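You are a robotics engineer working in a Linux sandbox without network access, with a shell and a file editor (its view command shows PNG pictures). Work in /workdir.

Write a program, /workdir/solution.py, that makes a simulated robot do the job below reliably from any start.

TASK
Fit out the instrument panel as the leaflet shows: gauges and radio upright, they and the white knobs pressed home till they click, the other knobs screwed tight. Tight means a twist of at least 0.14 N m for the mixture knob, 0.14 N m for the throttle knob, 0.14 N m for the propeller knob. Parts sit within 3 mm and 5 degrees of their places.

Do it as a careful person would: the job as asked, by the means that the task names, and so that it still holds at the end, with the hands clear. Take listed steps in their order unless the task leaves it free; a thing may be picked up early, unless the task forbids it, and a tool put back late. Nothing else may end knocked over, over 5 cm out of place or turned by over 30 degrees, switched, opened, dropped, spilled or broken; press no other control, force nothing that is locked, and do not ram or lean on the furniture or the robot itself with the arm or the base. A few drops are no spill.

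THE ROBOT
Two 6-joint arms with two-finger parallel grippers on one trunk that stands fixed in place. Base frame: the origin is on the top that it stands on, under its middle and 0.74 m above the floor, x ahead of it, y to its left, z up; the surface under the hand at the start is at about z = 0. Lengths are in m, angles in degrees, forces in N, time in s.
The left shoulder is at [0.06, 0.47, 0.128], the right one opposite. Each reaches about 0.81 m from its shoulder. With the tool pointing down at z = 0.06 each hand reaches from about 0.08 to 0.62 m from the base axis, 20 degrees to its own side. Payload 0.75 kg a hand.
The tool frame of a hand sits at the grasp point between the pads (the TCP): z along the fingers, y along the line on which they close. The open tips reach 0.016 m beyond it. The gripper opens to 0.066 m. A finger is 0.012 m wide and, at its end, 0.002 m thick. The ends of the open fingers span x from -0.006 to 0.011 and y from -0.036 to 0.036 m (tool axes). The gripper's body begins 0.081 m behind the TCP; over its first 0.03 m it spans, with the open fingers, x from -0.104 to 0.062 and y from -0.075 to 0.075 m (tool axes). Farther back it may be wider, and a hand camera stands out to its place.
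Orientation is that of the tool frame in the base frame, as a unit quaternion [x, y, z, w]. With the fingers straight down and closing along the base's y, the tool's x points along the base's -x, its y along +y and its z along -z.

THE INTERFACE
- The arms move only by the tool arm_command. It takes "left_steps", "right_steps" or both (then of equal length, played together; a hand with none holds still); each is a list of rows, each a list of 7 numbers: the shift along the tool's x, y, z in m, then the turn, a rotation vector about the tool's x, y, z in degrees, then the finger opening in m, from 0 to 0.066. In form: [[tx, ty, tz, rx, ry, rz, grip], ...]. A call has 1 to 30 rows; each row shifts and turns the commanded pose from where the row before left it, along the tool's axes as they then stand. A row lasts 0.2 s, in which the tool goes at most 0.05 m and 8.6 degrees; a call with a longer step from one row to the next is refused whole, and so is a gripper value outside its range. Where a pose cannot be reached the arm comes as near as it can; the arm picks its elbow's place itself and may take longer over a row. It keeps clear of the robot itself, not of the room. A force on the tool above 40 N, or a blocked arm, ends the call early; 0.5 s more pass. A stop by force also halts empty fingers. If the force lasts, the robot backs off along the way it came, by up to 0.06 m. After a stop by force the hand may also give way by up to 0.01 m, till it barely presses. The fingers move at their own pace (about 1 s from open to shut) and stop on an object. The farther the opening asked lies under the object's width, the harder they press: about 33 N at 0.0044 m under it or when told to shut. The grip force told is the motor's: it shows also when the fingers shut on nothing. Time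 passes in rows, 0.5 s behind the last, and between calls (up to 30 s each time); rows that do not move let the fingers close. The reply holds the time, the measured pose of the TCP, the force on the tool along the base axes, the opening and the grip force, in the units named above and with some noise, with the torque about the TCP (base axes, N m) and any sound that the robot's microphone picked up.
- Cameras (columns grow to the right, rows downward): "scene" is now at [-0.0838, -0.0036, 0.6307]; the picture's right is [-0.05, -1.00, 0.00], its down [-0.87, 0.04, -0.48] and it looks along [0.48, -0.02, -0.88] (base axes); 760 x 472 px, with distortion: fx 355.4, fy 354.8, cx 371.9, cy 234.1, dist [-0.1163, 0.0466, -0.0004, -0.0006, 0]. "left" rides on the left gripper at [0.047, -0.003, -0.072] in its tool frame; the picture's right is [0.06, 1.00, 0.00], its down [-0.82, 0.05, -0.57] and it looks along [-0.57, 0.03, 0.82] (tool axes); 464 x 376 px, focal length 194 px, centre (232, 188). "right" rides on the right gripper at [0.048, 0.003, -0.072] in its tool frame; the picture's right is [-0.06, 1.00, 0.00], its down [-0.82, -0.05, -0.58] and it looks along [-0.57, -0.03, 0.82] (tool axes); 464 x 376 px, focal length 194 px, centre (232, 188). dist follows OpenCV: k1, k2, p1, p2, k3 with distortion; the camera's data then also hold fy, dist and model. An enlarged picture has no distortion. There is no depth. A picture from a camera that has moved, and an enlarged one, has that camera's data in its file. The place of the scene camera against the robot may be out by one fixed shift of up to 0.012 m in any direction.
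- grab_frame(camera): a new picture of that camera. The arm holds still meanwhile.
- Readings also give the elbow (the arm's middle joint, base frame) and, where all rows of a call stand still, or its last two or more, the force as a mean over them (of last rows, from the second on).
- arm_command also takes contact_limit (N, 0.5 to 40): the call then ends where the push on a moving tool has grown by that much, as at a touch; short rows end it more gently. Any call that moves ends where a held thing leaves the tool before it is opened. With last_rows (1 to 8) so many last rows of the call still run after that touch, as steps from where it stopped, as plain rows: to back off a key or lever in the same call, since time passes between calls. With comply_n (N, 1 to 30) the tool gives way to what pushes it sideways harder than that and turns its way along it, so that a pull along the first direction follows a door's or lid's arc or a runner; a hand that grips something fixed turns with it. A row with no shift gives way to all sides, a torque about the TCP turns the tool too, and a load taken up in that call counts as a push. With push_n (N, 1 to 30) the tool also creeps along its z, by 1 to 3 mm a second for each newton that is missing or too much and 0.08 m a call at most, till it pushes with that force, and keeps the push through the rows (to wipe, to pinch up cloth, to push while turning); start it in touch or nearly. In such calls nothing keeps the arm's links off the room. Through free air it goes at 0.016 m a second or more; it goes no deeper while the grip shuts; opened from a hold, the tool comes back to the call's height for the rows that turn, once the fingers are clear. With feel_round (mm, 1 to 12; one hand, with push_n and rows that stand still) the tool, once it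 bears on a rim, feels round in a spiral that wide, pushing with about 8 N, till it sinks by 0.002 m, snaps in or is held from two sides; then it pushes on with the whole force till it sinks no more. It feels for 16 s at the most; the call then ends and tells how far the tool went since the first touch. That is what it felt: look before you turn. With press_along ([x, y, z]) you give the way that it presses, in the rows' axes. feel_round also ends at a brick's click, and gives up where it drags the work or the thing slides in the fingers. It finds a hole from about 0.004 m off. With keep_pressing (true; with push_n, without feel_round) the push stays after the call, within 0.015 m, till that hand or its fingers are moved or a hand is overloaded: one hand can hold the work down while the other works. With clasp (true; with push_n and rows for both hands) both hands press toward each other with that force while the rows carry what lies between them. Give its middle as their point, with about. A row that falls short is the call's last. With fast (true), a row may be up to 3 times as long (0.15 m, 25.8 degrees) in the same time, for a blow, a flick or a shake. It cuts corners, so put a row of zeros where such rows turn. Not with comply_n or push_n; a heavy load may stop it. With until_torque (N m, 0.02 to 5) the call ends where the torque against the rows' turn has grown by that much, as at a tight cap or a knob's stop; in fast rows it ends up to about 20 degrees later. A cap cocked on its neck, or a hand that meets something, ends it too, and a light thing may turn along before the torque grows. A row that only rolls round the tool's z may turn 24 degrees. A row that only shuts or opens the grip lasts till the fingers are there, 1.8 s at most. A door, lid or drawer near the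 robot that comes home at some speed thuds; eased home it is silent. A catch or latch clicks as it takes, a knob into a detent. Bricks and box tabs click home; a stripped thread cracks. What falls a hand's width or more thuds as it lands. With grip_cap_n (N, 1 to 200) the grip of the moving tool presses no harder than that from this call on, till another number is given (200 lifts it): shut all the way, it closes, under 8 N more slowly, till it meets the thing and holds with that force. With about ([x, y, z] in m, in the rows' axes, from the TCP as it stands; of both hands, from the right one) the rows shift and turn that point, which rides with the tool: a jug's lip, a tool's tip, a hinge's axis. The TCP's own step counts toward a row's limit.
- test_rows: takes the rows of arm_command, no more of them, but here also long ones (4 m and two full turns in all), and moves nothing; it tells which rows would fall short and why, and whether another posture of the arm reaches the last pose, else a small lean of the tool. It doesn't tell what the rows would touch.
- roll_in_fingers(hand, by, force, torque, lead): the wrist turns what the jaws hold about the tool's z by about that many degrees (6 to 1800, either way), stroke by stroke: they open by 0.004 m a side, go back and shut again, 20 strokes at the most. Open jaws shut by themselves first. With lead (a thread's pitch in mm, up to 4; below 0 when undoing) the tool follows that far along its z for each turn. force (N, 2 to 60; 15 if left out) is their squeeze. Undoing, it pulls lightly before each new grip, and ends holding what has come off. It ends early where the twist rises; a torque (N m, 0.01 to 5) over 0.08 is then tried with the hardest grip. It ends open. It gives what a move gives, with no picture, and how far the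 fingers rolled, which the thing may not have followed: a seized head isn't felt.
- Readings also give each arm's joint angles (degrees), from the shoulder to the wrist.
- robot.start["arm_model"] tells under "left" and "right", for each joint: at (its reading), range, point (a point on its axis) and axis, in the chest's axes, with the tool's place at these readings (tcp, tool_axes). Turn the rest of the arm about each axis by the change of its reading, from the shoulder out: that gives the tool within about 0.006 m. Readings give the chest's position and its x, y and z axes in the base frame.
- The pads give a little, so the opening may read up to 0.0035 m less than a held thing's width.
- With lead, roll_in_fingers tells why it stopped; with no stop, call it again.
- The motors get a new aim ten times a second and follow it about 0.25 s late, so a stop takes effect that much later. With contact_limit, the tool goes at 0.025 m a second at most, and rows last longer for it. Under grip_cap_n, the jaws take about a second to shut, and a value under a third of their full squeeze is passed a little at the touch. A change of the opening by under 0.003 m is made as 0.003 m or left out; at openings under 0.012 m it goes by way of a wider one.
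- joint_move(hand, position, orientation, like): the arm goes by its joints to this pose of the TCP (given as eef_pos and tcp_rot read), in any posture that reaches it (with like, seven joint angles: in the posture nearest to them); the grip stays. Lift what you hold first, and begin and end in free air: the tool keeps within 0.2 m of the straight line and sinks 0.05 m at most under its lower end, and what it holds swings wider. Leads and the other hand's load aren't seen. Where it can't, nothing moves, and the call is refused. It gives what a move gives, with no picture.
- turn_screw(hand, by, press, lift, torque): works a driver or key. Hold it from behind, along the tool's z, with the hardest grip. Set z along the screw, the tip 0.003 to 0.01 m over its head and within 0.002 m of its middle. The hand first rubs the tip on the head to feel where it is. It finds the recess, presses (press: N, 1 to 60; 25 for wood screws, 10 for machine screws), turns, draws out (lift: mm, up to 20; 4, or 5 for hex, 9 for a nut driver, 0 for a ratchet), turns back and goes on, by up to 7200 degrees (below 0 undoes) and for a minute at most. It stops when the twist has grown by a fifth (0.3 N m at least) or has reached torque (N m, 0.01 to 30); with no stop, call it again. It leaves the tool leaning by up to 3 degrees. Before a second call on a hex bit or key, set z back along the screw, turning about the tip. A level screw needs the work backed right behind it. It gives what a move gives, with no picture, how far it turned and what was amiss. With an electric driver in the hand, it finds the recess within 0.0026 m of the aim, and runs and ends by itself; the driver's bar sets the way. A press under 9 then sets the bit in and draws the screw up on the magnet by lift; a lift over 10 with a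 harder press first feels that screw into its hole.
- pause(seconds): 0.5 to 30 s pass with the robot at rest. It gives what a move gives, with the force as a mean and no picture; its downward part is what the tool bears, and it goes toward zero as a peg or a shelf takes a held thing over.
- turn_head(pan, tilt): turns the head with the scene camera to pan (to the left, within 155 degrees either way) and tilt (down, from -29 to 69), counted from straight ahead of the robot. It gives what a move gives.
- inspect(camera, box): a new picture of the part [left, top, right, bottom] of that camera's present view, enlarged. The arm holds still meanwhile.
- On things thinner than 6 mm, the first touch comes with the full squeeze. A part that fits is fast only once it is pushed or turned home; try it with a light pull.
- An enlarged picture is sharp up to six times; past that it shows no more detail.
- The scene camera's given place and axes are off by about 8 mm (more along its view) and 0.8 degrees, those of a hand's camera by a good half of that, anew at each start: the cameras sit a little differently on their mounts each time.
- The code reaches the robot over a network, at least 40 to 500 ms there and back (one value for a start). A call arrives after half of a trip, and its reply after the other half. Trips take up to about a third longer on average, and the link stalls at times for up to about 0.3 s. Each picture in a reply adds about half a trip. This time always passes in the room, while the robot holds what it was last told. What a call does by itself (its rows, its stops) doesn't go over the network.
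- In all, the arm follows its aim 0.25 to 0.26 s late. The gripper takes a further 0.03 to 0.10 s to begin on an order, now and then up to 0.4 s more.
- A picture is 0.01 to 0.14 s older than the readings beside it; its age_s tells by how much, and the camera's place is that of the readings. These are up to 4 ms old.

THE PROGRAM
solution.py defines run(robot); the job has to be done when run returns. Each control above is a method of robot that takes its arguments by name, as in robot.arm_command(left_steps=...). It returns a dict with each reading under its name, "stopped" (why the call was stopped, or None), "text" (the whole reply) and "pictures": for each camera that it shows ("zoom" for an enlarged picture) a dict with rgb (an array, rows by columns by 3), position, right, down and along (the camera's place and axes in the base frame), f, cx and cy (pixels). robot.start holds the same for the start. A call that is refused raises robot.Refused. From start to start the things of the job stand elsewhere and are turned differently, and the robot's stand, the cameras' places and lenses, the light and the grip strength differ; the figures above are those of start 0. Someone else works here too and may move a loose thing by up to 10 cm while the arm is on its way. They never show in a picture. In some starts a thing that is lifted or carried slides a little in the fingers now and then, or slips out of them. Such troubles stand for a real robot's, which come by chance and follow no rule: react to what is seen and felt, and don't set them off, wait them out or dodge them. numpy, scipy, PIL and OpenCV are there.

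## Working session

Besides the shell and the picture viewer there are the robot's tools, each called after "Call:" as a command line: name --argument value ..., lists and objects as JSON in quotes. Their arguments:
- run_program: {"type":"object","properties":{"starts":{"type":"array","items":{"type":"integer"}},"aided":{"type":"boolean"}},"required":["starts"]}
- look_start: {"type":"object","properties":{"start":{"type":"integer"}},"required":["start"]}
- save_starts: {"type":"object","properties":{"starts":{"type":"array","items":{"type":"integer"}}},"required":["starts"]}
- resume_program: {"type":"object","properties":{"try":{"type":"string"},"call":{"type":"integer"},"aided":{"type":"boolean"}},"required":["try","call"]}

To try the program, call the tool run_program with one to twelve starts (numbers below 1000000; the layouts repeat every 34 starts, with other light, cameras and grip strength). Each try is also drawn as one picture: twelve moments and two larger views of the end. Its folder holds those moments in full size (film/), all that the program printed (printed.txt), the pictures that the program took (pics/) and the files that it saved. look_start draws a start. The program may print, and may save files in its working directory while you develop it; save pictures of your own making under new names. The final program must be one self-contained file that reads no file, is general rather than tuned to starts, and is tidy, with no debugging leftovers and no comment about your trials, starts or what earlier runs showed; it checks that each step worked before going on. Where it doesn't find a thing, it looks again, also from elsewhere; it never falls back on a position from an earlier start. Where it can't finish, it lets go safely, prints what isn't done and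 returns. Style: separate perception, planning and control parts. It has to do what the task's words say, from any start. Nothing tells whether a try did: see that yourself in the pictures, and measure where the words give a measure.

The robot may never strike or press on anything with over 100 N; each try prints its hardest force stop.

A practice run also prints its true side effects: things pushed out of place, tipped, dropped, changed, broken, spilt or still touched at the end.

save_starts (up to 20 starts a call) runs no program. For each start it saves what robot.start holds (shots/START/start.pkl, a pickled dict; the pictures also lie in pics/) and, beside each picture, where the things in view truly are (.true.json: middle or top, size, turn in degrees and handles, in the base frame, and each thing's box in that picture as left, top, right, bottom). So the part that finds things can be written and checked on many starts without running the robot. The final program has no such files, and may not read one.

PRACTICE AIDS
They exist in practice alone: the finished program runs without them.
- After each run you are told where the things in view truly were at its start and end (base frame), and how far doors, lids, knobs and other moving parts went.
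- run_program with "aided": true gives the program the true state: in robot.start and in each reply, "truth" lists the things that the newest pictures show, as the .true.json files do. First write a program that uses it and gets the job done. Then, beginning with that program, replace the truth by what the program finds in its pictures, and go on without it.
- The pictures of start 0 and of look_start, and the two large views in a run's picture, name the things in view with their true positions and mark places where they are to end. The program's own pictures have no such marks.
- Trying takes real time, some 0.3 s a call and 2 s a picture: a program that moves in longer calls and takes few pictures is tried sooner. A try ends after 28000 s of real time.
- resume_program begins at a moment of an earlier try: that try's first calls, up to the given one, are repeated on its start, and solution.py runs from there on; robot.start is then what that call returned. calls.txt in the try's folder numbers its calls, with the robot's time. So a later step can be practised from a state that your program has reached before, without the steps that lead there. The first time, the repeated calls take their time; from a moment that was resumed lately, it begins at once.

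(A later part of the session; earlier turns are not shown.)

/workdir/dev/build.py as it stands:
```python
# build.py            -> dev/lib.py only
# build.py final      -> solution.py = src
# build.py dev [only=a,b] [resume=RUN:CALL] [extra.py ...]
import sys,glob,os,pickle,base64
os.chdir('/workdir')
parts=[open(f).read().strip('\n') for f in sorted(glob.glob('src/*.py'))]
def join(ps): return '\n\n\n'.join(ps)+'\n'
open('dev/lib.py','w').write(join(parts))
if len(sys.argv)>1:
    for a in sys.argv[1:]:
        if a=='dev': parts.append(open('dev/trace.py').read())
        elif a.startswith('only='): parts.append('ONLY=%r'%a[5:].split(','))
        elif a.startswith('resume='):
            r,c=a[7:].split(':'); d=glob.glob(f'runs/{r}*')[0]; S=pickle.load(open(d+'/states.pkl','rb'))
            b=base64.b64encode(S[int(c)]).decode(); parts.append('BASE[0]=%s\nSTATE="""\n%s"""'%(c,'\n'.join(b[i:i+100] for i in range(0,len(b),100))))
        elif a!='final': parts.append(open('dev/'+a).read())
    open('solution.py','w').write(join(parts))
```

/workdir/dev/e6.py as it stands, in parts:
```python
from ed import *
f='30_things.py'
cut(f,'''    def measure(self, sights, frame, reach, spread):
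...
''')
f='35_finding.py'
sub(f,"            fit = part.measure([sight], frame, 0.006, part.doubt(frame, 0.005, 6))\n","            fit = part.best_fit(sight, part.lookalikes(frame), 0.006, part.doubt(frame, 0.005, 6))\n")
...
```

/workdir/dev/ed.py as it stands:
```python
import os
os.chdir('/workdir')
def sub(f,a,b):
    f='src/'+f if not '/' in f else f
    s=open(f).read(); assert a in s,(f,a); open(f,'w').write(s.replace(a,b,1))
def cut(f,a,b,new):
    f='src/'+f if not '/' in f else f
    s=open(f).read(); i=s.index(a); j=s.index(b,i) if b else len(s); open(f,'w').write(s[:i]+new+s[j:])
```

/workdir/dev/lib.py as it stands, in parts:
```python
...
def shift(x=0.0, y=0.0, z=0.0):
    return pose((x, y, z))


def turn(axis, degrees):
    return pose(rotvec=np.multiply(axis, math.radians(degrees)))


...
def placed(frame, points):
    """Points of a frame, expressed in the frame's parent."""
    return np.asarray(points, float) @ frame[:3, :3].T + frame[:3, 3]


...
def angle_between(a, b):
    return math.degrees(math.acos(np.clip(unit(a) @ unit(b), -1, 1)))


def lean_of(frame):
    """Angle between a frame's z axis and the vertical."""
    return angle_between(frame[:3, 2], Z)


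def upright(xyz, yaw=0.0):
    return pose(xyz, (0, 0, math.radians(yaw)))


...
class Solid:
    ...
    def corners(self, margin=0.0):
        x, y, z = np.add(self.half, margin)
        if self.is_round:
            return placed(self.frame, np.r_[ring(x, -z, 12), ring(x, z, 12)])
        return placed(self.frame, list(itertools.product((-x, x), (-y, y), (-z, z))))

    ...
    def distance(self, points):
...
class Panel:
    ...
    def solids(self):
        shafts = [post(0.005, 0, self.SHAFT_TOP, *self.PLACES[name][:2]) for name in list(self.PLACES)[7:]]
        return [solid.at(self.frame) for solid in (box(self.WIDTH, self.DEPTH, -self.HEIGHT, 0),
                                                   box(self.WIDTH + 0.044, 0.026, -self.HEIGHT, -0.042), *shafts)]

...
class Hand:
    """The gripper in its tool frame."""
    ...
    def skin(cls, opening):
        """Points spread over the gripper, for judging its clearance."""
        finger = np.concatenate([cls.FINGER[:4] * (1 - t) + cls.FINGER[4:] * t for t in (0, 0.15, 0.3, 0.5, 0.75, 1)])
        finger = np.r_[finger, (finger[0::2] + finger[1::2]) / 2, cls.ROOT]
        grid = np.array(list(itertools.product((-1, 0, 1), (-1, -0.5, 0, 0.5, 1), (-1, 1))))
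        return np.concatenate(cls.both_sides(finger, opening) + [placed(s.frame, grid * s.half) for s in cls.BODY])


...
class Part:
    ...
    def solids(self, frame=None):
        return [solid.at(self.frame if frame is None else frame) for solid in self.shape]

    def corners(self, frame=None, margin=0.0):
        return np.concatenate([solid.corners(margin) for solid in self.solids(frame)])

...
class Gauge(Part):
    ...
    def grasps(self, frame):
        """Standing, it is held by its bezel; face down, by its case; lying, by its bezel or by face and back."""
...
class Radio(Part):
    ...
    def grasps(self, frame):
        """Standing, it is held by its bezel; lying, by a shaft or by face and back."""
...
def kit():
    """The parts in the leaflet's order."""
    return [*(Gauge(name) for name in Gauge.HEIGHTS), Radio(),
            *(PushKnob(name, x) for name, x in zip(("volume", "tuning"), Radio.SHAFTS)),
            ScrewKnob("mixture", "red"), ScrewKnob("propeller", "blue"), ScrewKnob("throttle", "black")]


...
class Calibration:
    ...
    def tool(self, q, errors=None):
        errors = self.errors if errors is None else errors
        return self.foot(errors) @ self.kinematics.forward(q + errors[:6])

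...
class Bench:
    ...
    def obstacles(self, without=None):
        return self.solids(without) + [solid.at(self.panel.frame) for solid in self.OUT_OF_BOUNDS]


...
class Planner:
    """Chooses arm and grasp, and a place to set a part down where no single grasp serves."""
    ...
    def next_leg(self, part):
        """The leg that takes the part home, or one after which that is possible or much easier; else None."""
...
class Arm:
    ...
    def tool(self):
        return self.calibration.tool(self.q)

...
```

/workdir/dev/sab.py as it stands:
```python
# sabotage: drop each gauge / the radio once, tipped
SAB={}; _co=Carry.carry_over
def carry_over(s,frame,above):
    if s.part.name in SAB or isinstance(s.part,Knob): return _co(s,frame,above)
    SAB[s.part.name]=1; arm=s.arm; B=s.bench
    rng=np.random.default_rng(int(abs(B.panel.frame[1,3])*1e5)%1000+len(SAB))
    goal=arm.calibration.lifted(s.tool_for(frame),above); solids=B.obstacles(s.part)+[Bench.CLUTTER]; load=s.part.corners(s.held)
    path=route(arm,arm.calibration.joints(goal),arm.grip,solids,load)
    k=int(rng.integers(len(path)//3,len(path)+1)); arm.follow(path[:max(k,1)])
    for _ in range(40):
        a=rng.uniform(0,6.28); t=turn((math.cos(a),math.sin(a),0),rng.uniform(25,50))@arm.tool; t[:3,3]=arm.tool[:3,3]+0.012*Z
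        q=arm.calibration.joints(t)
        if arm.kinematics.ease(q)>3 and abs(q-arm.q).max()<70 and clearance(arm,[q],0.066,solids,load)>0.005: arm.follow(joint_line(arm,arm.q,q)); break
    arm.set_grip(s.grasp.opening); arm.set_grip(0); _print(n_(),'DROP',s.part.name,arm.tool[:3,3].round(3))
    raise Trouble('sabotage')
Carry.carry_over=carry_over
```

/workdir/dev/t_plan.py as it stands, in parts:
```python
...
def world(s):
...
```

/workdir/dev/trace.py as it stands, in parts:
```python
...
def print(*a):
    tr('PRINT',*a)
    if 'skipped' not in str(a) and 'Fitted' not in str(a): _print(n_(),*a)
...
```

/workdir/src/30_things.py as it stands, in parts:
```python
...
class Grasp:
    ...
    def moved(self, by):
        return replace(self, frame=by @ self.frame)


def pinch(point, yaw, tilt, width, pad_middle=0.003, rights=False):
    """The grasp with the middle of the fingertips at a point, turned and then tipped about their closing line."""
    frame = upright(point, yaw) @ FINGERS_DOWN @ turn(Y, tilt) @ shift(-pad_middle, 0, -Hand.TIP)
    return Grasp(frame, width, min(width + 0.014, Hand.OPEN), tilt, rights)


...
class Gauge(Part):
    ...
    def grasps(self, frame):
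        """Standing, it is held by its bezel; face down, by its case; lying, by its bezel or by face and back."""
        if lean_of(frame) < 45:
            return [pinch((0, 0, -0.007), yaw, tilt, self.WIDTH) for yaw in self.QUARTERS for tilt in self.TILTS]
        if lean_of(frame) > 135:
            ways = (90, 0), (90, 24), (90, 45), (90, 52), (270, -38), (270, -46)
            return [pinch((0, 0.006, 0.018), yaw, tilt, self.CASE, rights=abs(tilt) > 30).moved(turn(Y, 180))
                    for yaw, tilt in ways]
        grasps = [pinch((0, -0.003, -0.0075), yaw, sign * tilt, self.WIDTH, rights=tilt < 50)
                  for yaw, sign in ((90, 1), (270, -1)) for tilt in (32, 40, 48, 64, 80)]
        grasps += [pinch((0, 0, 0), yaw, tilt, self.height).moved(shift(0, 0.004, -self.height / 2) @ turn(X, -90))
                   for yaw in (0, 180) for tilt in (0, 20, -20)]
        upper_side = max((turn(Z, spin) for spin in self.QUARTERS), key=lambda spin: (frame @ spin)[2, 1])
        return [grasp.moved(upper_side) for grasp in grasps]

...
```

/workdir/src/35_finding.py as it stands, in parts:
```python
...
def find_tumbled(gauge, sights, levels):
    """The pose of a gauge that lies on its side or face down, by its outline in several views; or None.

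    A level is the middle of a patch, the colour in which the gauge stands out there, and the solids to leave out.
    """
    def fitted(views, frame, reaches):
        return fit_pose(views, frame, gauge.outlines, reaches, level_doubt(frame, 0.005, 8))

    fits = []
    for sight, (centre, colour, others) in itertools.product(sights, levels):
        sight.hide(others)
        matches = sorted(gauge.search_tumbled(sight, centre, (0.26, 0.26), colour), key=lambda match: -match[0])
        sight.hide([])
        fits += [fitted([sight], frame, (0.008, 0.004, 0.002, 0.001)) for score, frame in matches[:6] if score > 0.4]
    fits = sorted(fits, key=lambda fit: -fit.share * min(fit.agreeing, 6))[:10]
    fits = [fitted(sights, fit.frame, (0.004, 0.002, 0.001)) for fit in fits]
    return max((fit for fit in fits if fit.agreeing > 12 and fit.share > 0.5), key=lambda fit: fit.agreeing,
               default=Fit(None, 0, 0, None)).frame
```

```bash
cd /workdir/dev; python3 - <<'E'
from ed import *
sub('35_finding.py','fit.share > 0.5)','fit.share > 0.6)')
E
python3 build.py
cat > t_plan2.py <<'E'
from t_plan import *
rng=np.random.default_rng(int(sys.argv[1]))
for trial in range(int(sys.argv[2])):
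    s=int(rng.integers(34)); arms,B=world(s); pl=Planner(B,arms); k=int(rng.integers(6)); p=B.parts[k]
    if p.frame is None: continue
    for o in B.parts[:k]: o.frame=B.panel.frame@o.home; o.fast=True
    a,b=p.frame[:3,3],(B.panel.frame@p.home)[:3,3]; rest=p.face_down if trial%2 else p.rests[2+int(rng.integers(4))]
    for _ in range(300):
        spot=(a+(b-a)*rng.uniform()**2+rng.normal(0,0.025,3))*(1,1,0); on=B.panel.solids()[0].distance(spot+0.01*Z)<-0.009
        f=upright(spot+0.0512*Z*on,rng.uniform(0,360))@rest
        pts=np.r_[p.corners(f),p.corners(f)*0.5+0.5*f[:3,3]]
        if min(x.distance(pts).min() for x in B.obstacles(p))>0: break
    p.frame=f; o=''; t0=time.time(); gapw=min(x.distance(pts+0.001*Z).min() for x in B.obstacles(p))
    for n in range(6):
        leg=pl.next_leg(p)
        if leg is None: o+=' NONE'; break
        o+=' %s%d/%.0f(%d)>%d'%(leg.arm.hand[0],leg.grasp.tilt,leg.grasp.width*1000,leg.merit,lean_of(leg.end)); p.frame=leg.end
        if leg.ends_home: break
    print(s,p.name[:4],f[:3,3].round(2),round(lean_of(f)),'gap %.0f'%(gapw*1000),o,round(time.time()-t0),flush=True)
E
(timeout 500 python3 t_plan2.py 1 16 > ../tmp/p1.txt &) ; timeout 500 python3 t_plan2.py 2 16 > ../tmp/p2.txt; sleep 20; cat ../tmp/p1.txt ../tmp/p2.txt
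```

```text
16 turn [0.45 0.25 0.03] 80 gap 55  l0/36(30)>79 l48/54(14)>0 l0/54(27)>0 1
32 hori [0.22 0.17 0.  ] 180 gap 18  l0/45(28)>180 l0/45(30)>180 l0/45(30)>180 l0/45(30)>180 l0/45(30)>180 l0/45(30)>180 29
13 alti [0.17 0.29 0.03] 81 gap 50  l0/39(30)>80 l-40/54(20)>0 l-12/54(25)>0 1
0 head [0.18 0.16 0.03] 82 gap 3  l64/54(23)>81 l40/54(25)>0 l0/54(27)>0 1
9 clim [0.23 0.23 0.  ] 180 gap 75  l0/45(30)>180 l0/45(30)>180 l0/45(30)>180 l0/45(30)>180 l0/45(30)>180 l0/45(30)>180 41
9 alti [ 0.4  -0.08  0.08] 81 gap 1  r-48/54(21)>0 r0/54(27)>0 1
19 turn [0.44 0.19 0.  ] 180 gap 8  l0/45(30)>180 l0/45(30)>180 l0/45(30)>180 l0/45(30)>180 l0/45(30)>180 l0/45(30)>180 38
25 head [0.2  0.05 0.08] 82 gap 1  l-32/54(24)>0 r0/54(27)>0 1
6 hori [0.42 0.25 0.  ] 180 gap 24  l0/45(30)>180 l0/45(30)>180 l0/45(30)>180 l0/45(30)>180 l0/45(30)>180 l0/45(30)>180 22
24 alti [0.46 0.28 0.03] 81 gap 18  l48/54(16)>0 l-12/54(25)>0 1
10 airs [0.52 0.3  0.  ] 180 gap 35  l24/45(27)>180 l0/45(30)>180 l0/45(30)>180 l0/45(30)>180 l0/45(30)>180 l0/45(30)>180 22
20 airs [0.33 0.22 0.03] 78 gap 86  l32/54(26)>0 l-24/54(23)>0 1
21 hori [0.15 0.15 0.  ] 180 gap 8  l0/45(27)>180 l0/45(30)>180 l0/45(30)>180 l0/45(30)>180 l0/45(30)>180 l0/45(30)>180 16
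21 hori [0.24 0.08 0.08] 82 gap 1  l32/54(26)>0 l0/54(25)>0 1
28 hori [0.27 0.28 0.03] 82 gap 31  l0/45(30)>82 l32/54(23)>0 l0/54(27)>0 1
10 head [0.12 0.28 0.  ] 180 gap 49  l0/45(30)>180 l0/45(30)>180 l0/45(30)>180 l0/45(30)>180 l0/45(30)>180 l0/45(30)>180 29
14 clim [0.47 0.41 0.03] 76 gap 171  l-40/54(26)>0 l0/54(27)>0 0
16 airs [0.2  0.36 0.  ] 180 gap 43  l0/45(30)>180 l0/45(30)>180 l0/45(30)>180 l0/45(30)>180 l0/45(30)>180 l0/45(30)>180 25
15 alti [0.28 0.1  0.08] 81 gap 1  l-32/54(22)>0 l-12/54(25)>0 1
17 airs [0.3  0.51 0.  ] 180 gap 37  l0/45(30)>180 l0/45(30)>180 l0/45(30)>180 l0/45(30)>180 l0/45(30)>180 l0/45(30)>180 20
7 hori [0.11 0.16 0.03] 82 gap 45  l40/54(25)>0 l-12/54(25)>0 0
12 hori [0.27 0.28 0.  ] 180 gap 22  l0/45(30)>180 l0/45(30)>180 l0/45(30)>180 l0/45(30)>180 l0/45(30)>180 l0/45(30)>180 24
12 airs [0.37 0.34 0.03] 78 gap 80  l-48/54(13)>0 l0/54(27)>0 1
15 airs [0.27 0.38 0.  ] 180 gap 20  l0/45(30)>180 l0/45(30)>180 l0/45(30)>180 l0/45(30)>180 l0/45(30)>180 l0/45(30)>180 20
19 head [ 0.26 -0.06  0.08] 82 gap 1  l32/54(26)>0 r-12/54(24)>0 1
33 alti [0.52 0.27 0.  ] 180 gap 29  l24/45(27)>180 l0/45(30)>180 l0/45(30)>180 l0/45(30)>180 l0/45(30)>180 l0/45(30)>180 25
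26 hori [0.56 0.27 0.03] 82 gap 73  l-20/45(28)>82 l32/54(24)>0 l-12/54(24)>0 1
20 clim [ 0.27 -0.16  0.05] 180 gap 0  r52/45(20)>76 r0/30(30)>76 r0/30(30)>76 r0/30(30)>76 r0/30(30)>76 r0/30(30)>76 18
19 head [0.12 0.19 0.03] 82 gap 121  l40/54(26)>0 r-24/54(23)>0 1
20 head [ 0.22 -0.01  0.05] 180 gap 1  l45/45(23)>81 l40/54(20)>0 r-12/54(25)>0 2
```

```bash
cd /workdir/dev; cat > t_x.py <<'E'
from rl import *
def low(tool,opening):
    s=Hand.skin(opening); b=np.minimum(-0.15*s[:,2]-0.004,0.008); z=placed(tool,s)[:,2]; i=np.where(b>0,z-b,1).argmin(); return '%5.1f %s tilt %.0f'%((z-b)[i]*1000,(s[i]*1000).round(),angle_between(tool[:3,2],-Z))
for g in kit()[1],kit()[5]:
    print(g.name)
    for gr in g.grasps(g.face_down):
        if gr.rights: print(' down',gr.tilt,low(g.face_down@gr.frame,gr.opening),'|',low(g.lying@gr.frame,gr.opening))
    for gr in g.grasps(g.lying):
        if gr.rights: print(' side',gr.tilt,low(g.lying@gr.frame,gr.opening),'|',low(g.standing@gr.frame,gr.opening))
E
python3 t_x.py
```

```text
horizon gauge
 down 45   2.2 [-105.  -25.  -81.] tilt 45 |  26.2 [ 63. -13. -62.] tilt 53
 down 52 -15.4 [-105.  -25.  -81.] tilt 52 |  38.2 [ 63. -13. -62.] tilt 46
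 down -38  37.2 [ 63. -13. -62.] tilt 38 | -20.3 [-105.  -25.  -81.] tilt 60
 down -46  23.7 [ 63. -13. -62.] tilt 46 |  -0.7 [-105.  -25.  -81.] tilt 52
 side 32  22.6 [ 63. -13. -62.] tilt 50 |  54.5 [-105.  -25.  -81.] tilt 32
 side 40  36.2 [ 63. -13. -62.] tilt 42 |  34.4 [-105.  -25.  -81.] tilt 40
 side 48  49.6 [ 63. -13. -62.] tilt 34 |  14.1 [-105.  -25.  -81.] tilt 48
 side -32  -4.9 [-105.  -25.  -81.] tilt 50 |  66.6 [ 63. -13. -62.] tilt 32
 side -40  15.3 [-105.  -25.  -81.] tilt 42 |  53.4 [ 63. -13. -62.] tilt 40
 side -48  35.5 [-105.   25.  -81.] tilt 34 |  39.8 [ 63. -13. -62.] tilt 48
climb gauge
 down 45   2.2 [-105.  -25.  -81.] tilt 45 |  14.5 [ 63. -13. -62.] tilt 59
 down 52 -15.4 [-105.  -25.  -81.] tilt 52 |  26.5 [ 63. -13. -62.] tilt 52
 down -38  37.2 [ 63. -13. -62.] tilt 38 | -35.9 [-105.  -25.  -81.] tilt 66
 down -46  23.7 [ 63. -13. -62.] tilt 46 | -16.9 [-105.  -25.  -81.] tilt 58
 side 32  32.8 [ 63. -13. -62.] tilt 44 |  39.5 [-105.  -25.  -81.] tilt 32
 side 40  46.3 [ 63. -13. -62.] tilt 36 |  19.4 [-105.  -25.  -81.] tilt 40
 side 48  56.8 [ 28. -69. -36.] tilt 28 |  -0.9 [-105.  -25.  -81.] tilt 48
 side -32  10.2 [-105.  -25.  -81.] tilt 44 |  51.6 [ 63. -13. -62.] tilt 32
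 side -40  30.4 [-105.   25.  -81.] tilt 36 |  38.4 [ 63. -13. -62.] tilt 40
 side -48  50.4 [-105.   25.  -81.] tilt 28 |  24.8 [ 63. -13. -62.] tilt 48
```

```bash
cd /workdir/dev; python3 - <<'E'
from ed import *
f='30_things.py'
cut(f,'            ways = (90, 0)','        grasps += [pinch((0, 0, 0), yaw, tilt, self.height).moved(shift(0, 0.004','''            ways = (90, 0), (90, 20), (270, -20), (90, 38), (90, 42), (270, -55)
            return [pinch((0, 0.009, self.height - 0.012), yaw, tilt, self.CASE, rights=abs(tilt) > 30).moved(turn(Y, 180))
                    for yaw, tilt in ways]
        ways = (90, 32), (90, 40), (90, 60), (90, 80), (270, -40), (270, -48), (270, -64), (270, -80)
        grasps = [pinch((0, -0.003, -0.0075), yaw, tilt, self.WIDTH, rights=abs(tilt) < 50) for yaw, tilt in ways]
''')
E
python3 build.py; python3 t_x.py | grep down; (timeout 500 python3 t_plan2.py 1 16 > ../tmp/p1.txt &) ; timeout 500 python3 t_plan2.py 2 16 > ../tmp/p2.txt; sleep 10; cat ../tmp/p1.txt ../tmp/p2.txt
```

```text
 down 38  34.9 [-105.  -25.  -81.] tilt 38 |  15.2 [ 63. -13. -62.] tilt 60
 down 42  24.8 [-105.  -25.  -81.] tilt 42 |  22.0 [ 63. -13. -62.] tilt 56
 down -55  23.3 [ 63. -13. -62.] tilt 55 |  23.0 [-105.  -25.  -81.] tilt 43
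 down 38  19.9 [-105.  -25.  -81.] tilt 38 |   5.6 [ 63. -13. -62.] tilt 66
 down 42   9.8 [-105.  -25.  -81.] tilt 42 |  12.3 [ 63. -13. -62.] tilt 62
 down -55   8.3 [ 63. -13. -62.] tilt 55 |   8.4 [-105.  -25.  -81.] tilt 49
16 turn [0.45 0.25 0.03] 80 gap 55  l0/36(30)>79 l-48/54(18)>0 l0/54(27)>0 1
32 hori [0.22 0.17 0.  ] 180 gap 18  l-55/45(24)>82 l40/54(24)>0 l-12/54(25)>0 1
13 alti [0.17 0.29 0.03] 81 gap 50  l0/39(30)>80 l-40/54(20)>0 l-12/54(25)>0 1
0 head [0.18 0.16 0.03] 82 gap 3  l80/54(21)>81 l40/54(21)>0 l0/54(27)>0 2
9 clim [0.23 0.23 0.  ] 180 gap 75  l42/45(21)>76 l-48/54(17)>0 l-24/54(23)>0 1
9 alti [ 0.4  -0.08  0.08] 81 gap 1  r-48/54(21)>0 r0/54(27)>0 1
19 turn [0.44 0.19 0.  ] 180 gap 8  l42/45(25)>79 l-48/54(22)>0 l-12/54(25)>0 1
25 head [0.2  0.05 0.08] 82 gap 1  l32/54(24)>0 l0/54(27)>0 1
6 hori [0.42 0.25 0.  ] 180 gap 24  l0/45(30)>180 l38/45(17)>82 l40/54(23)>0 l0/54(27)>0 1
24 alti [0.46 0.28 0.03] 81 gap 18  l60/54(23)>80 l-48/54(22)>0 l-12/54(25)>0 1
10 airs [0.52 0.3  0.  ] 180 gap 35  l42/45(23)>78 l40/54(20)>0 l0/54(26)>0 1
20 airs [0.33 0.22 0.03] 78 gap 86  l32/54(26)>0 l-24/54(23)>0 1
21 hori [0.15 0.15 0.  ] 180 gap 8  l0/45(30)>180 l38/45(24)>82 l-48/54(19)>0 l0/54(25)>0 1
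21 hori [0.24 0.08 0.08] 82 gap 1  l32/54(26)>0 l0/54(25)>0 1
19 alti [ 0.48 -0.09  0.  ] 180 gap 3  r-20/45(25)>180 l38/45(21)>80 r32/54(13)>0 r24/54(21)>0 1
28 hori [0.27 0.28 0.03] 82 gap 31  l0/45(30)>82 l32/54(23)>0 l0/54(27)>0 1
10 head [0.12 0.28 0.  ] 180 gap 49  l42/45(25)>81 l32/54(26)>0 l0/54(27)>0 1
14 clim [0.47 0.41 0.03] 76 gap 171  l-40/54(26)>0 l0/54(27)>0 1
16 airs [0.2  0.36 0.  ] 180 gap 43  l42/45(22)>78 l32/54(24)>0 l0/54(26)>0 1
15 alti [0.28 0.1  0.08] 81 gap 1  l32/54(21)>0 l-12/54(25)>0 1
17 airs [0.3  0.51 0.  ] 180 gap 37  l42/45(23)>78 l-48/54(22)>0 l0/54(27)>0 1
7 hori [0.11 0.16 0.03] 82 gap 45  l40/54(25)>0 l-12/54(25)>0 0
12 hori [0.27 0.28 0.  ] 180 gap 22  l42/45(25)>82 l40/54(21)>0 l0/54(27)>0 1
12 airs [0.37 0.34 0.03] 78 gap 80  l-48/54(13)>0 l0/54(27)>0 1
15 airs [0.27 0.38 0.  ] 180 gap 20  l42/45(23)>78 l-40/54(18)>0 l0/54(27)>0 1
19 head [ 0.26 -0.06  0.08] 82 gap 1  l32/54(26)>0 r-12/54(24)>0 1
33 alti [0.52 0.27 0.  ] 180 gap 29  l42/45(25)>80 l40/54(21)>0 l-12/54(25)>0 1
26 hori [0.56 0.27 0.03] 82 gap 73  l-20/45(28)>82 l32/54(24)>0 l-12/54(24)>0 1
20 clim [ 0.27 -0.16  0.05] 180 gap 0  r38/45(17)>76 r-48/54(17)>0 r0/54(27)>0 2
19 head [0.12 0.19 0.03] 82 gap 121  l40/54(26)>0 r-24/54(23)>0 1
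20 head [ 0.22 -0.01  0.05] 180 gap 1  l42/45(25)>81 l40/54(20)>0 r-12/54(25)>0 2
```

```bash
cd /workdir/dev; (python3 t_plan.py $(seq 0 16) > ../tmp/p1.txt &) ; python3 t_plan.py $(seq 17 33) > ../tmp/p2.txt; sleep 25; cat ../tmp/p1.txt ../tmp/p2.txt | python3 -c "
import sys,re
n=0
for l in sys.stdin:
    w=l.split(); n+=1
    odd=[x for x in w[1:-1] if 'NONE' in x or '?' in x or min(map(int,re.findall(r'\((\d+)\)',x)))<17 or x.count('(')>3]
    print(w[0],' '.join(odd),end=' | ')
print(n)"; python3 build.py dev only=airspeed,horizon,altitude,turn,heading,climb sab.py
```

```text
0  | 1  | 2  | 3  | 4  | 5 clim:l0(13) | 6  | 7  | 8  | 9 volu:r35(16)r0(27) | 10  | 11  | 12 tuni:l0(11) | 13  | 14  | 15  | 16  | 17 hori:? | 18  | 19 radi:r62(16)r40(21)r0(27) | 20  | 21  | 22  | 23  | 24  | 25  | 26  | 27  | 28  | 29  | 30  | 31  | 32  | 33  | 34
```

Call:
run_program --starts '[17,4,20,9]' --aided true

```text
start 17: the program ran to its end; ended at 936 s after 549 calls; force stops 1, the hardest at 40 N; side effects: none; picture: runs/030_start17/film.png
truly, at the start (base frame, m): airspeed gauge middle [0.272, 0.488, 0.017], turned -109.0 degrees; altitude gauge middle [0.468, 0.494, 0.02], turned 162.0 degrees; turn gauge middle [0.267, 0.394, 0.018], turned -10.0 degrees; heading gauge middle [0.379, 0.463, 0.021], turned 106.0 degrees; climb gauge middle [0.015, 0.256, 0.015], turned 41.0 degrees; radio module middle [0.369, -0.186, 0.016], turned 1.0 degrees; radio knob middle [0.442, -0.031, 0.007], turned -49.0 degrees; radio knob middle [0.396, -0.136, 0.007], turned -161.0 degrees; mixture knob middle [0.051, -0.224, 0.01], turned -147.0 degrees; throttle knob middle [0.254, -0.079, 0.01], turned -83.0 degrees; propeller knob middle [0.184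, -0.273, 0.01], turned -92.0 degrees; mug middle [0.69, -0.41, 0.048], turned -110.0 degrees
truly, at the end (base frame, m): airspeed gauge middle [0.366, 0.268, 0.047], turned -90.0 degrees; horizon gauge middle [0.366, 0.192, 0.041], turned -90.0 degrees; altitude gauge middle [0.366, 0.116, 0.044], turned -90.0 degrees; turn gauge middle [0.317, 0.392, 0.018], turned -180.0 degrees; heading gauge middle [0.288, 0.192, 0.042], turned -90.0 degrees; climb gauge middle [0.288, 0.116, 0.048], turned -90.0 degrees; radio module middle [0.369, -0.186, 0.016], turned 1.0 degrees; radio knob middle [0.442, -0.031, 0.007], turned -49.0 degrees; radio knob middle [0.396, -0.136, 0.007], turned -161.0 degrees; mixture knob middle [0.051, -0.224, 0.01], turned -147.0 degrees; throttle knob middle [0.254, -0.079, 0.01], turned -83.0 degrees; propeller knob middle [0.184, -0.273, 0.01], turned -92.0 degrees
51 DROP airspeed gauge [0.364 0.347 0.127]
55 Trouble: sabotage
137 DROP horizon gauge [0.411 0.278 0.149]
141 Trouble: sabotage
239 DROP altitude gauge [0.476 0.302 0.14 ]
243 Trouble: sabotage
290 DROP turn gauge [0.296 0.283 0.142]
294 Trouble: sabotage
339 Trouble: the fingers do not get round the turn gauge
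355 Trouble: the fingers do not get round the turn gauge
371 Trouble: the fingers do not get round the turn gauge
387 Trouble: the fingers do not get round the turn gauge
387 Not done: the turn gauge: the fingers do not get round the turn gauge
403 DROP heading gauge [0.383 0.361 0.174]
407 Trouble: sabotage
484 DROP climb gauge [0.076 0.179 0.127]
488 Trouble: sabotage

start 4: the program ran to its end; ended at 902 s after 512 calls; force stops 2, the hardest at 40 N; side effects: none; picture: runs/030_start4/film.png
truly, at the start (base frame, m): airspeed gauge middle [0.382, 0.288, 0.017], turned 134.0 degrees; horizon gauge middle [0.223, 0.311, 0.023], turned 70.0 degrees; altitude gauge middle [0.413, 0.455, 0.02], turned -32.0 degrees; turn gauge middle [0.545, 0.312, 0.018], turned -26.0 degrees; heading gauge middle [0.279, 0.456, 0.021], turned -145.0 degrees; climb gauge middle [0.108, 0.28, 0.015], turned -80.0 degrees; radio module middle [0.196, -0.347, 0.016], turned 83.0 degrees; radio knob middle [0.394, -0.17, 0.007], turned 45.0 degrees; radio knob middle [0.312, -0.225, 0.007], turned -78.0 degrees; mixture knob middle [0.451, -0.098, 0.01], turned -129.0 degrees; throttle knob middle [0.479, -0.15, 0.01], turned 23.0 degrees; propeller knob middle [0.178, -0.189, 0.01], turned -165.0 degrees; leaflet middle [0.633, -0.001, 0.133], turned -83.0 degrees
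truly, at the end (base frame, m): airspeed gauge middle [0.366, 0.168, 0.047], turned -90.0 degrees; horizon gauge middle [0.366, 0.092, 0.041], turned -90.0 degrees; altitude gauge middle [0.366, 0.016, 0.044], turned -90.0 degrees; turn gauge middle [0.288, 0.168, 0.045], turned -90.0 degrees; heading gauge middle [0.288, 0.092, 0.042], turned -90.0 degrees; climb gauge middle [0.288, 0.016, 0.048], turned -90.0 degrees; radio module middle [0.196, -0.347, 0.016], turned 83.0 degrees; radio knob middle [0.394, -0.17, 0.007], turned 45.0 degrees; radio knob middle [0.312, -0.225, 0.007], turned -78.0 degrees; mixture knob middle [0.451, -0.098, 0.01], turned -129.0 degrees; throttle knob middle [0.479, -0.15, 0.01], turned 23.0 degrees; propeller knob middle [0.178, -0.189, 0.01], turned -165.0 degrees
50 DROP airspeed gauge [0.368 0.161 0.123]
54 Trouble: sabotage
143 Trouble: the horizon gauge is not where the hand expects it
160 DROP horizon gauge [0.343 0.18  0.196]
164 Trouble: sabotage
205 DROP altitude gauge [0.463 0.292 0.156]
209 Trouble: sabotage
226 Trouble: the altitude gauge lies otherwise than it seemed
291 DROP turn gauge [0.456 0.221 0.145]
295 Trouble: sabotage
333 Trouble: the turn gauge lies otherwise than it seemed
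410 DROP heading gauge [0.307 0.115 0.145]
414 Trouble: sabotage
464 DROP climb gauge [0.248 0.046 0.143]
468 Trouble: sabotage

start 20: the program ran to its end; ended at 1100 s after 565 calls; force stops 0; side effects: none; picture: runs/030_start20/film.png
truly, at the start (base frame, m): airspeed gauge middle [0.37, 0.259, 0.017], turned -61.0 degrees; horizon gauge middle [0.054, 0.121, 0.023], turned 21.0 degrees; altitude gauge middle [0.17, 0.072, 0.02], turned 148.0 degrees; turn gauge middle [0.374, 0.094, 0.018], turned -168.0 degrees; heading gauge middle [0.14, 0.248, 0.021], turned 44.0 degrees; climb gauge middle [0.45, -0.168, 0.015], turned -168.0 degrees; radio module middle [0.572, -0.389, 0.016], turned -26.0 degrees; radio knob middle [0.437, -0.359, 0.007], turned 4.0 degrees; radio knob middle [0.15, -0.574, 0.007], turned 33.0 degrees; mixture knob middle [0.324, -0.397, 0.01], turned -137.0 degrees; throttle knob middle [0.227, -0.445, 0.01], turned 107.0 degrees; propeller knob middle [0.169, -0.623, 0.01], turned -135.0 degrees; leaflet middle [0.645, -0.053, 0.133], turned -84.0 degrees
truly, at the end (base frame, m): airspeed gauge middle [0.366, -0.032, 0.047], turned -90.0 degrees; horizon gauge middle [0.366, -0.108, 0.041], turned -90.0 degrees; altitude gauge middle [0.366, -0.184, 0.044], turned -90.0 degrees; turn gauge middle [0.288, -0.032, 0.045], turned -90.0 degrees; heading gauge middle [0.288, -0.108, 0.042], turned -90.0 degrees; climb gauge middle [0.288, -0.184, 0.048], turned -90.0 degrees; radio module middle [0.572, -0.389, 0.016], turned -26.0 degrees; radio knob middle [0.437, -0.359, 0.007], turned 4.0 degrees; radio knob middle [0.15, -0.574, 0.007], turned 33.0 degrees; mixture knob middle [0.324, -0.397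, 0.01], turned -137.0 degrees; throttle knob middle [0.227, -0.445, 0.01], turned 107.0 degrees; propeller knob middle [0.169, -0.623, 0.01], turned -135.0 degrees
53 DROP airspeed gauge [0.398 0.052 0.135]
57 Trouble: sabotage
147 DROP horizon gauge [0.055 0.116 0.119]
151 Trouble: sabotage
219 DROP altitude gauge [ 0.313 -0.07   0.148]
223 Trouble: sabotage
263 Trouble: the altitude gauge lies otherwise than it seemed
349 DROP turn gauge [ 0.284 -0.038  0.13 ]
353 Trouble: sabotage
400 DROP heading gauge [ 0.225 -0.036  0.146]
404 Trouble: sabotage
416 Trouble: the heading gauge is not where the hand expects it
470 DROP climb gauge [ 0.289 -0.187  0.141]
474 Trouble: sabotage
511 Trouble: the climb gauge is not where the hand expects it

start 9: the program ran to its end; ended at 1613 s after 770 calls; force stops 1, the hardest at 40 N; side effects: none; picture: runs/030_start9/film.png
truly, at the start (base frame, m): airspeed gauge middle [0.266, 0.384, 0.017], turned -149.0 degrees; horizon gauge middle [0.117, 0.18, 0.023], turned -62.0 degrees; altitude gauge middle [0.474, -0.049, 0.02], turned -115.0 degrees; turn gauge middle [0.497, 0.283, 0.018], turned 96.0 degrees; heading gauge middle [0.129, 0.298, 0.021], turned 87.0 degrees; climb gauge middle [0.219, 0.186, 0.015], turned -76.0 degrees; radio module middle [0.515, -0.335, 0.016], turned -178.0 degrees; radio knob middle [0.054, -0.232, 0.007], turned 97.0 degrees; radio knob middle [0.036, -0.354, 0.007], turned 43.0 degrees; mixture knob middle [0.083, -0.028, 0.01], turned 92.0 degrees; throttle knob middle [0.242, -0.354, 0.01], turned -39.0 degrees; propeller knob middle [0.187, -0.372, 0.01], turned -78.0 degrees; leaflet middle [0.658, -0.031, 0.133], turned -90.0 degrees
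truly, at the end (base frame, m): airspeed gauge middle [0.366, 0.068, 0.047], turned -90.0 degrees; horizon gauge middle [0.366, -0.008, 0.041], turned -90.0 degrees; altitude gauge middle [0.366, -0.084, 0.044], turned -90.0 degrees; turn gauge middle [0.288, 0.068, 0.045], turned -90.0 degrees; heading gauge middle [0.262, 0.154, 0.026], turned 53.0 degrees; climb gauge middle [0.288, -0.084, 0.048], turned -90.0 degrees; radio module middle [0.515, -0.335, 0.016], turned -178.0 degrees; radio knob middle [0.054, -0.232, 0.007], turned 97.0 degrees; radio knob middle [0.036, -0.354, 0.007], turned 43.0 degrees; mixture knob middle [0.083, -0.028, 0.01], turned 92.0 degrees; throttle knob middle [0.242, -0.354, 0.01], turned -39.0 degrees; propeller knob middle [0.187, -0.372, 0.01], turned -78.0 degrees
54 DROP airspeed gauge [0.309 0.301 0.139]
58 Trouble: sabotage
95 Trouble: the fingers do not hold the airspeed gauge
140 DROP horizon gauge [0.132 0.121 0.146]
144 Trouble: sabotage
197 Trouble: the left arm was stopped on its way
247 Trouble: the fingers do not get round the horizon gauge
312 Trouble: the altitude gauge is not where the hand expects it
328 DROP altitude gauge [0.435 0.06  0.132]
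332 Trouble: sabotage
423 DROP turn gauge [0.405 0.173 0.139]
427 Trouble: sabotage
463 Trouble: the heading gauge is not where the hand expects it
478 DROP heading gauge [0.223 0.186 0.155]
482 Trouble: sabotage
486 Trouble: no hand can take the heading gauge
537 Trouble: the heading gauge is nowhere to be seen
588 Trouble: the heading gauge is nowhere to be seen
639 Trouble: the heading gauge is nowhere to be seen
690 Trouble: the heading gauge is nowhere to be seen
690 Not done: the heading gauge: the heading gauge is nowhere to be seen
706 DROP climb gauge [ 0.269 -0.081  0.123]
710 Trouble: sabotage
```

```bash
cd /workdir; wc -l src/*; ls runs | tail -30; cat src/80_job.py
```

```text
    15 src/00_head.py
    87 src/10_geometry.py
   305 src/20_sight.py
   408 src/30_things.py
   164 src/35_finding.py
    69 src/40_kinematics.py
    58 src/45_calibration.py
   287 src/50_planning.py
   197 src/60_arm.py
    30 src/65_head.py
   133 src/70_scout.py
   335 src/75_carry.py
    67 src/80_job.py
   182 src/90_sheet.py
  2337 total
025_start7
025_start8
026_start11
026_start13
026_start14
026_start15
026_start16
026_start17
026_start26
026_start6
027_start11
027_start2
028_start17
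028_start4
029_start34
029_start36
029_start38
029_start41
029_start42
029_start44
029_start45
029_start51
029_start52
029_start54
029_start55
029_start57
030_start17
030_start20
030_start4
030_start9
class Job:
    STEPS, REPEATS = 16, 4  # The most steps spent on a part, and the most that may end in the same trouble.

    def __init__(self, robot):
        self.robot = robot
        self.arms = [Arm(robot, hand) for hand in ("left", "right")]
        self.bench = Bench([arm.kinematics.shoulder for arm in self.arms])
        self.scout = Scout(robot, self.arms, self.bench)
        self.planner = Planner(self.bench, self.arms)

    def prepare(self):
        for arm in self.arms:
            arm.reset_aim()
        self.scout.find_fixtures()
        self.scout.survey()
        for arm in self.arms:
            self.scout.calibrate(arm)

    def is_done(self, part):
        return part.fast and self.bench.seats(part)

    def step(self, part):
        """Do the next thing that the part needs."""
        self.scout.locate(part)
        if self.is_done(part):
            return
        if self.bench.seats(part) and not isinstance(part, ScrewKnob):
            return Pressing(part, self.scout, self.planner).run()
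        leg = self.planner.next_leg(part)
        if leg is None:
            part.frame = None
            raise Trouble(f"no hand can take the {part.name}")
        Carry(part, leg, self.scout, self.planner).run()

    def fit(self, part):
        """Work on a part until it is fast in its place. Gives what is amiss, or None."""
        radio = next(other for other in self.bench.parts if isinstance(other, Radio))
        if isinstance(part, PushKnob) and not self.bench.seats(radio):
            return "the radio is not in"
        troubles = ["it does not stay where it is put"]
        for _ in range(self.STEPS):
            try:
                self.step(part)
            except Exception as trouble:
                troubles.append(str(trouble))
                print("Trouble:", trouble)
            if self.is_done(part):
                return None
            if troubles.count(troubles[-1]) == self.REPEATS:
                break
        return troubles[-1]

    def work(self):
        try:
            self.prepare()
        except Trouble as trouble:
            print("Nothing is done:", trouble)
            return
        for part in self.bench.parts:
            amiss = self.fit(part)
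            print(f"Not done: the {part.name}: {amiss}" if amiss else f"Fitted the {part.name}")
        with contextlib.suppress(Trouble):
            self.scout.park()


def run(robot):
    Job(robot).work()
```

```bash
cd /workdir; cat src/70_scout.py
```

```text
# ======================================================================================
# Control: looking round, handling the parts, and the job as a whole
# ======================================================================================

class Scout:
    """Takes the cameras where they can see, and keeps the bench's knowledge fresh."""

    PATCHES = [(np.array([x, y, 0.0]), (0.36, 0.5)) for x in (0.12, 0.47) for y in (-0.44, 0, 0.44)]

    def __init__(self, robot, arms, bench):
        self.head, self.arms, self.bench = Head(robot), arms, bench
        bench.panel.frame = find_panel(self.head.sight(robot.start["pictures"]["scene"]))

    def park(self, but=None):
        for arm in self.arms:
            aside = shift(0.27, math.copysign(0.5, arm.kinematics.shoulder[1]), 0.3) @ FINGERS_DOWN
            if arm is not but and gap(arm.tool, aside)[0] > 0.05:
                arm.travel(aside, self.bench.obstacles() + [Bench.CLUTTER])

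    def bring(self, arm, goal):
        """Take an empty hand to a pose, with the other arm out of the way."""
        self.park(but=arm)
        arm.travel(goal, self.bench.obstacles() + [Bench.CLUTTER])

    def find_fixtures(self):
        self.park()
        panel, spread = self.bench.panel, (0.01, 0.01, 0.015, 1, 1, 3)
        for pan in (0, 15, -15):
            whole = self.head.face(pan)
            panel.frame = find_panel(whole)
            fit = panel.measure([self.head.look(panel.solids()[0].corners(0.02))], panel.frame, 0.015, spread)
            if fit.agreeing >= 15:
                panel.frame = self.head.level_by(fit.frame)
                score, foot = find_leaflet(whole)
                if score > 0.3:
                    self.bench.set_leaflet(foot)
                    return
        raise Trouble("the panel and the leaflet were not both found")

    def calibrate(self, arm):
        """Learn the arm's errors from views of the panel with the wrist in different postures."""
        panel, calibration, sights = self.bench.panel, arm.calibration, []
        for twist, tilt in ((0, 0), (90, -20), (90, 20), (-90, 20), (-90, -20), (45, 10), (-45, 10), (0, 20)):
            tool = panel_view(arm, self.bench, twist, tilt)
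            if tool is not None and len(sights) < 5:
                with contextlib.suppress(Trouble):
                    self.bring(arm, tool)
                    sight, reach = arm.look(), 0.03 if sights else 0.05
                    fit = panel.measure([sight], panel.frame, reach, (0.015, 0.015, 0.008, 3, 3, 3))
                    if fit.agreeing >= 8 and fit.share > 0.7:
                        calibration.panel_views.append((arm.q, *calibration.weighed(sight, fit)))
                        calibration.learn(panel.frame)
                        sights.append(sight)
        if len(sights) < 3:
            raise Trouble(f"the {arm.hand} hand's camera does not see the panel")
        for sight in sights:
            calibration.see_tips(sight, arm.opening)
        calibration.learn(panel.frame)

    def survey(self):
        """Find the loose parts anew with the scene camera."""
        self.park()
        self.head.face(0)
        views = [(self.head.look(box(*extent, 0, 0.05).at(pose(centre)).corners()), centre, extent)
                 for centre, extent in self.PATCHES]
        loose = [part for part in self.bench.parts if not self.bench.seats(part)]
        for part in loose:
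            if part.frame is not None:
                part.frame, part.lost_at = None, part.frame[:3, 3]
        arms = [solid for arm in self.arms for solid in arm.solids()]
        for part in loose:
            part.frame = find_part(part, views, self.bench.solids() + arms)

    def search_panel(self, part):
        """Look for a part on the panel, in its place or beside it."""
        panel = self.bench.panel
        sight = self.head.look(panel.solids()[0].corners(0.04))
        others = self.bench.robot + self.bench.leaflet + [solid for arm in self.arms for solid in arm.solids()]
        others += [solid for like in self.bench.parts if isinstance(like, type(part)) and self.bench.seats(like)
                   for solid in like.solids()]
        part.frame = find_part(part, [(sight, panel.frame[:3, 3], (0.3, 0.38))], others, [panel.frame @ part.home])

    def look_round(self, part):
        """Look for a part with the hands' cameras round the spot where it went missing; it may have tumbled."""
        if part.lost_at is None:
            return
        spot, part.lost_at, sights = part.lost_at * (1, 1, 0), None, []
        panel, solids = self.bench.panel, self.bench.solids()
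        centres = spot + lattice(3, 3, 0.08).reshape(-1, 3)
        centres[:, 2] = 0.033 + Panel.HEIGHT * (panel.solids()[0].distance(centres + 0.01 * Z) < 0)
        views = views_of(self.arms, spot + 0.04 * Z, self.bench.obstacles() + [post(0.1, 0, 0.1, *spot[:2])])
        for arm, tool in itertools.islice(views, 5 if part.FACE_SIZE else 1):
            with contextlib.suppress(Trouble):
                self.bring(arm, tool)
                sights.append(arm.look(post(0.14, 0.02, 0.06, *spot[:2]).corners()))
                part.frame = find_askew(part, sights[-1], centres) if part.FACE_SIZE else None
                if part.frame is None:
                    part.frame = find_part(part, [(sights[-1], spot, (0.26, 0.26))], solids)
                if part.frame is not None:
                    return
        if isinstance(part, Gauge):
            dark_on_panel = panel.openings() + self.bench.part_solids()
            part.frame = find_tumbled(part, sights, [(spot, "any", solids), (spot + Panel.HEIGHT * Z, "black", dark_on_panel)])

    def sweep(self, part):
        """Look for a part with the hands' cameras, first where the panel and the arms hide the table from the head."""
        panel = self.bench.panel.frame
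        hidden = [placed(panel, (x, Panel.DEPTH / 2 + 0.03, -Panel.HEIGHT)) for x in (0.11, 0, -0.11)]
        hidden += [np.array([0.14, y, 0]) for y in (0.6, -0.6)]
        elsewhere = [np.array([x, panel[1, 3] + y, 0]) for y in (-0.44, -0.22, 0, 0.22, 0.44) for x in (0.1, 0.3, 0.5)]
        for target in [spot for spot in hidden if abs(spot[1] - panel[1, 3]) < 0.6] + elsewhere:
            for arm, tool in itertools.islice(views_of(self.arms, target, self.bench.obstacles()), 1):
                with contextlib.suppress(Trouble):
                    self.bring(arm, tool)
                    sight = arm.look()
                    for missing in self.bench.parts:
                        if missing.frame is None:
                            missing.frame = find_part(missing, [(sight, target, (0.28, 0.28))], self.bench.solids())
            if part.frame is not None:
                return

    def locate(self, part):
        for search in (self.look_round, lambda _: self.survey(), self.search_panel, self.sweep):
            if part.frame is None:
                search(part)
        if part.frame is None:
            raise Trouble(f"the {part.name} is nowhere to be seen")

    def panel_seen_by(self, arm, load=()):
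        """The panel's pose as this hand's camera has it from here, which cancels the arm's own error."""
        sight, panel = arm.look(), self.bench.panel
        sight.hide(self.bench.part_solids() + list(load))
        return panel.measure([sight], panel.frame, 0.002, (0.001,) * 3 + (0.15,) * 3).frame
```

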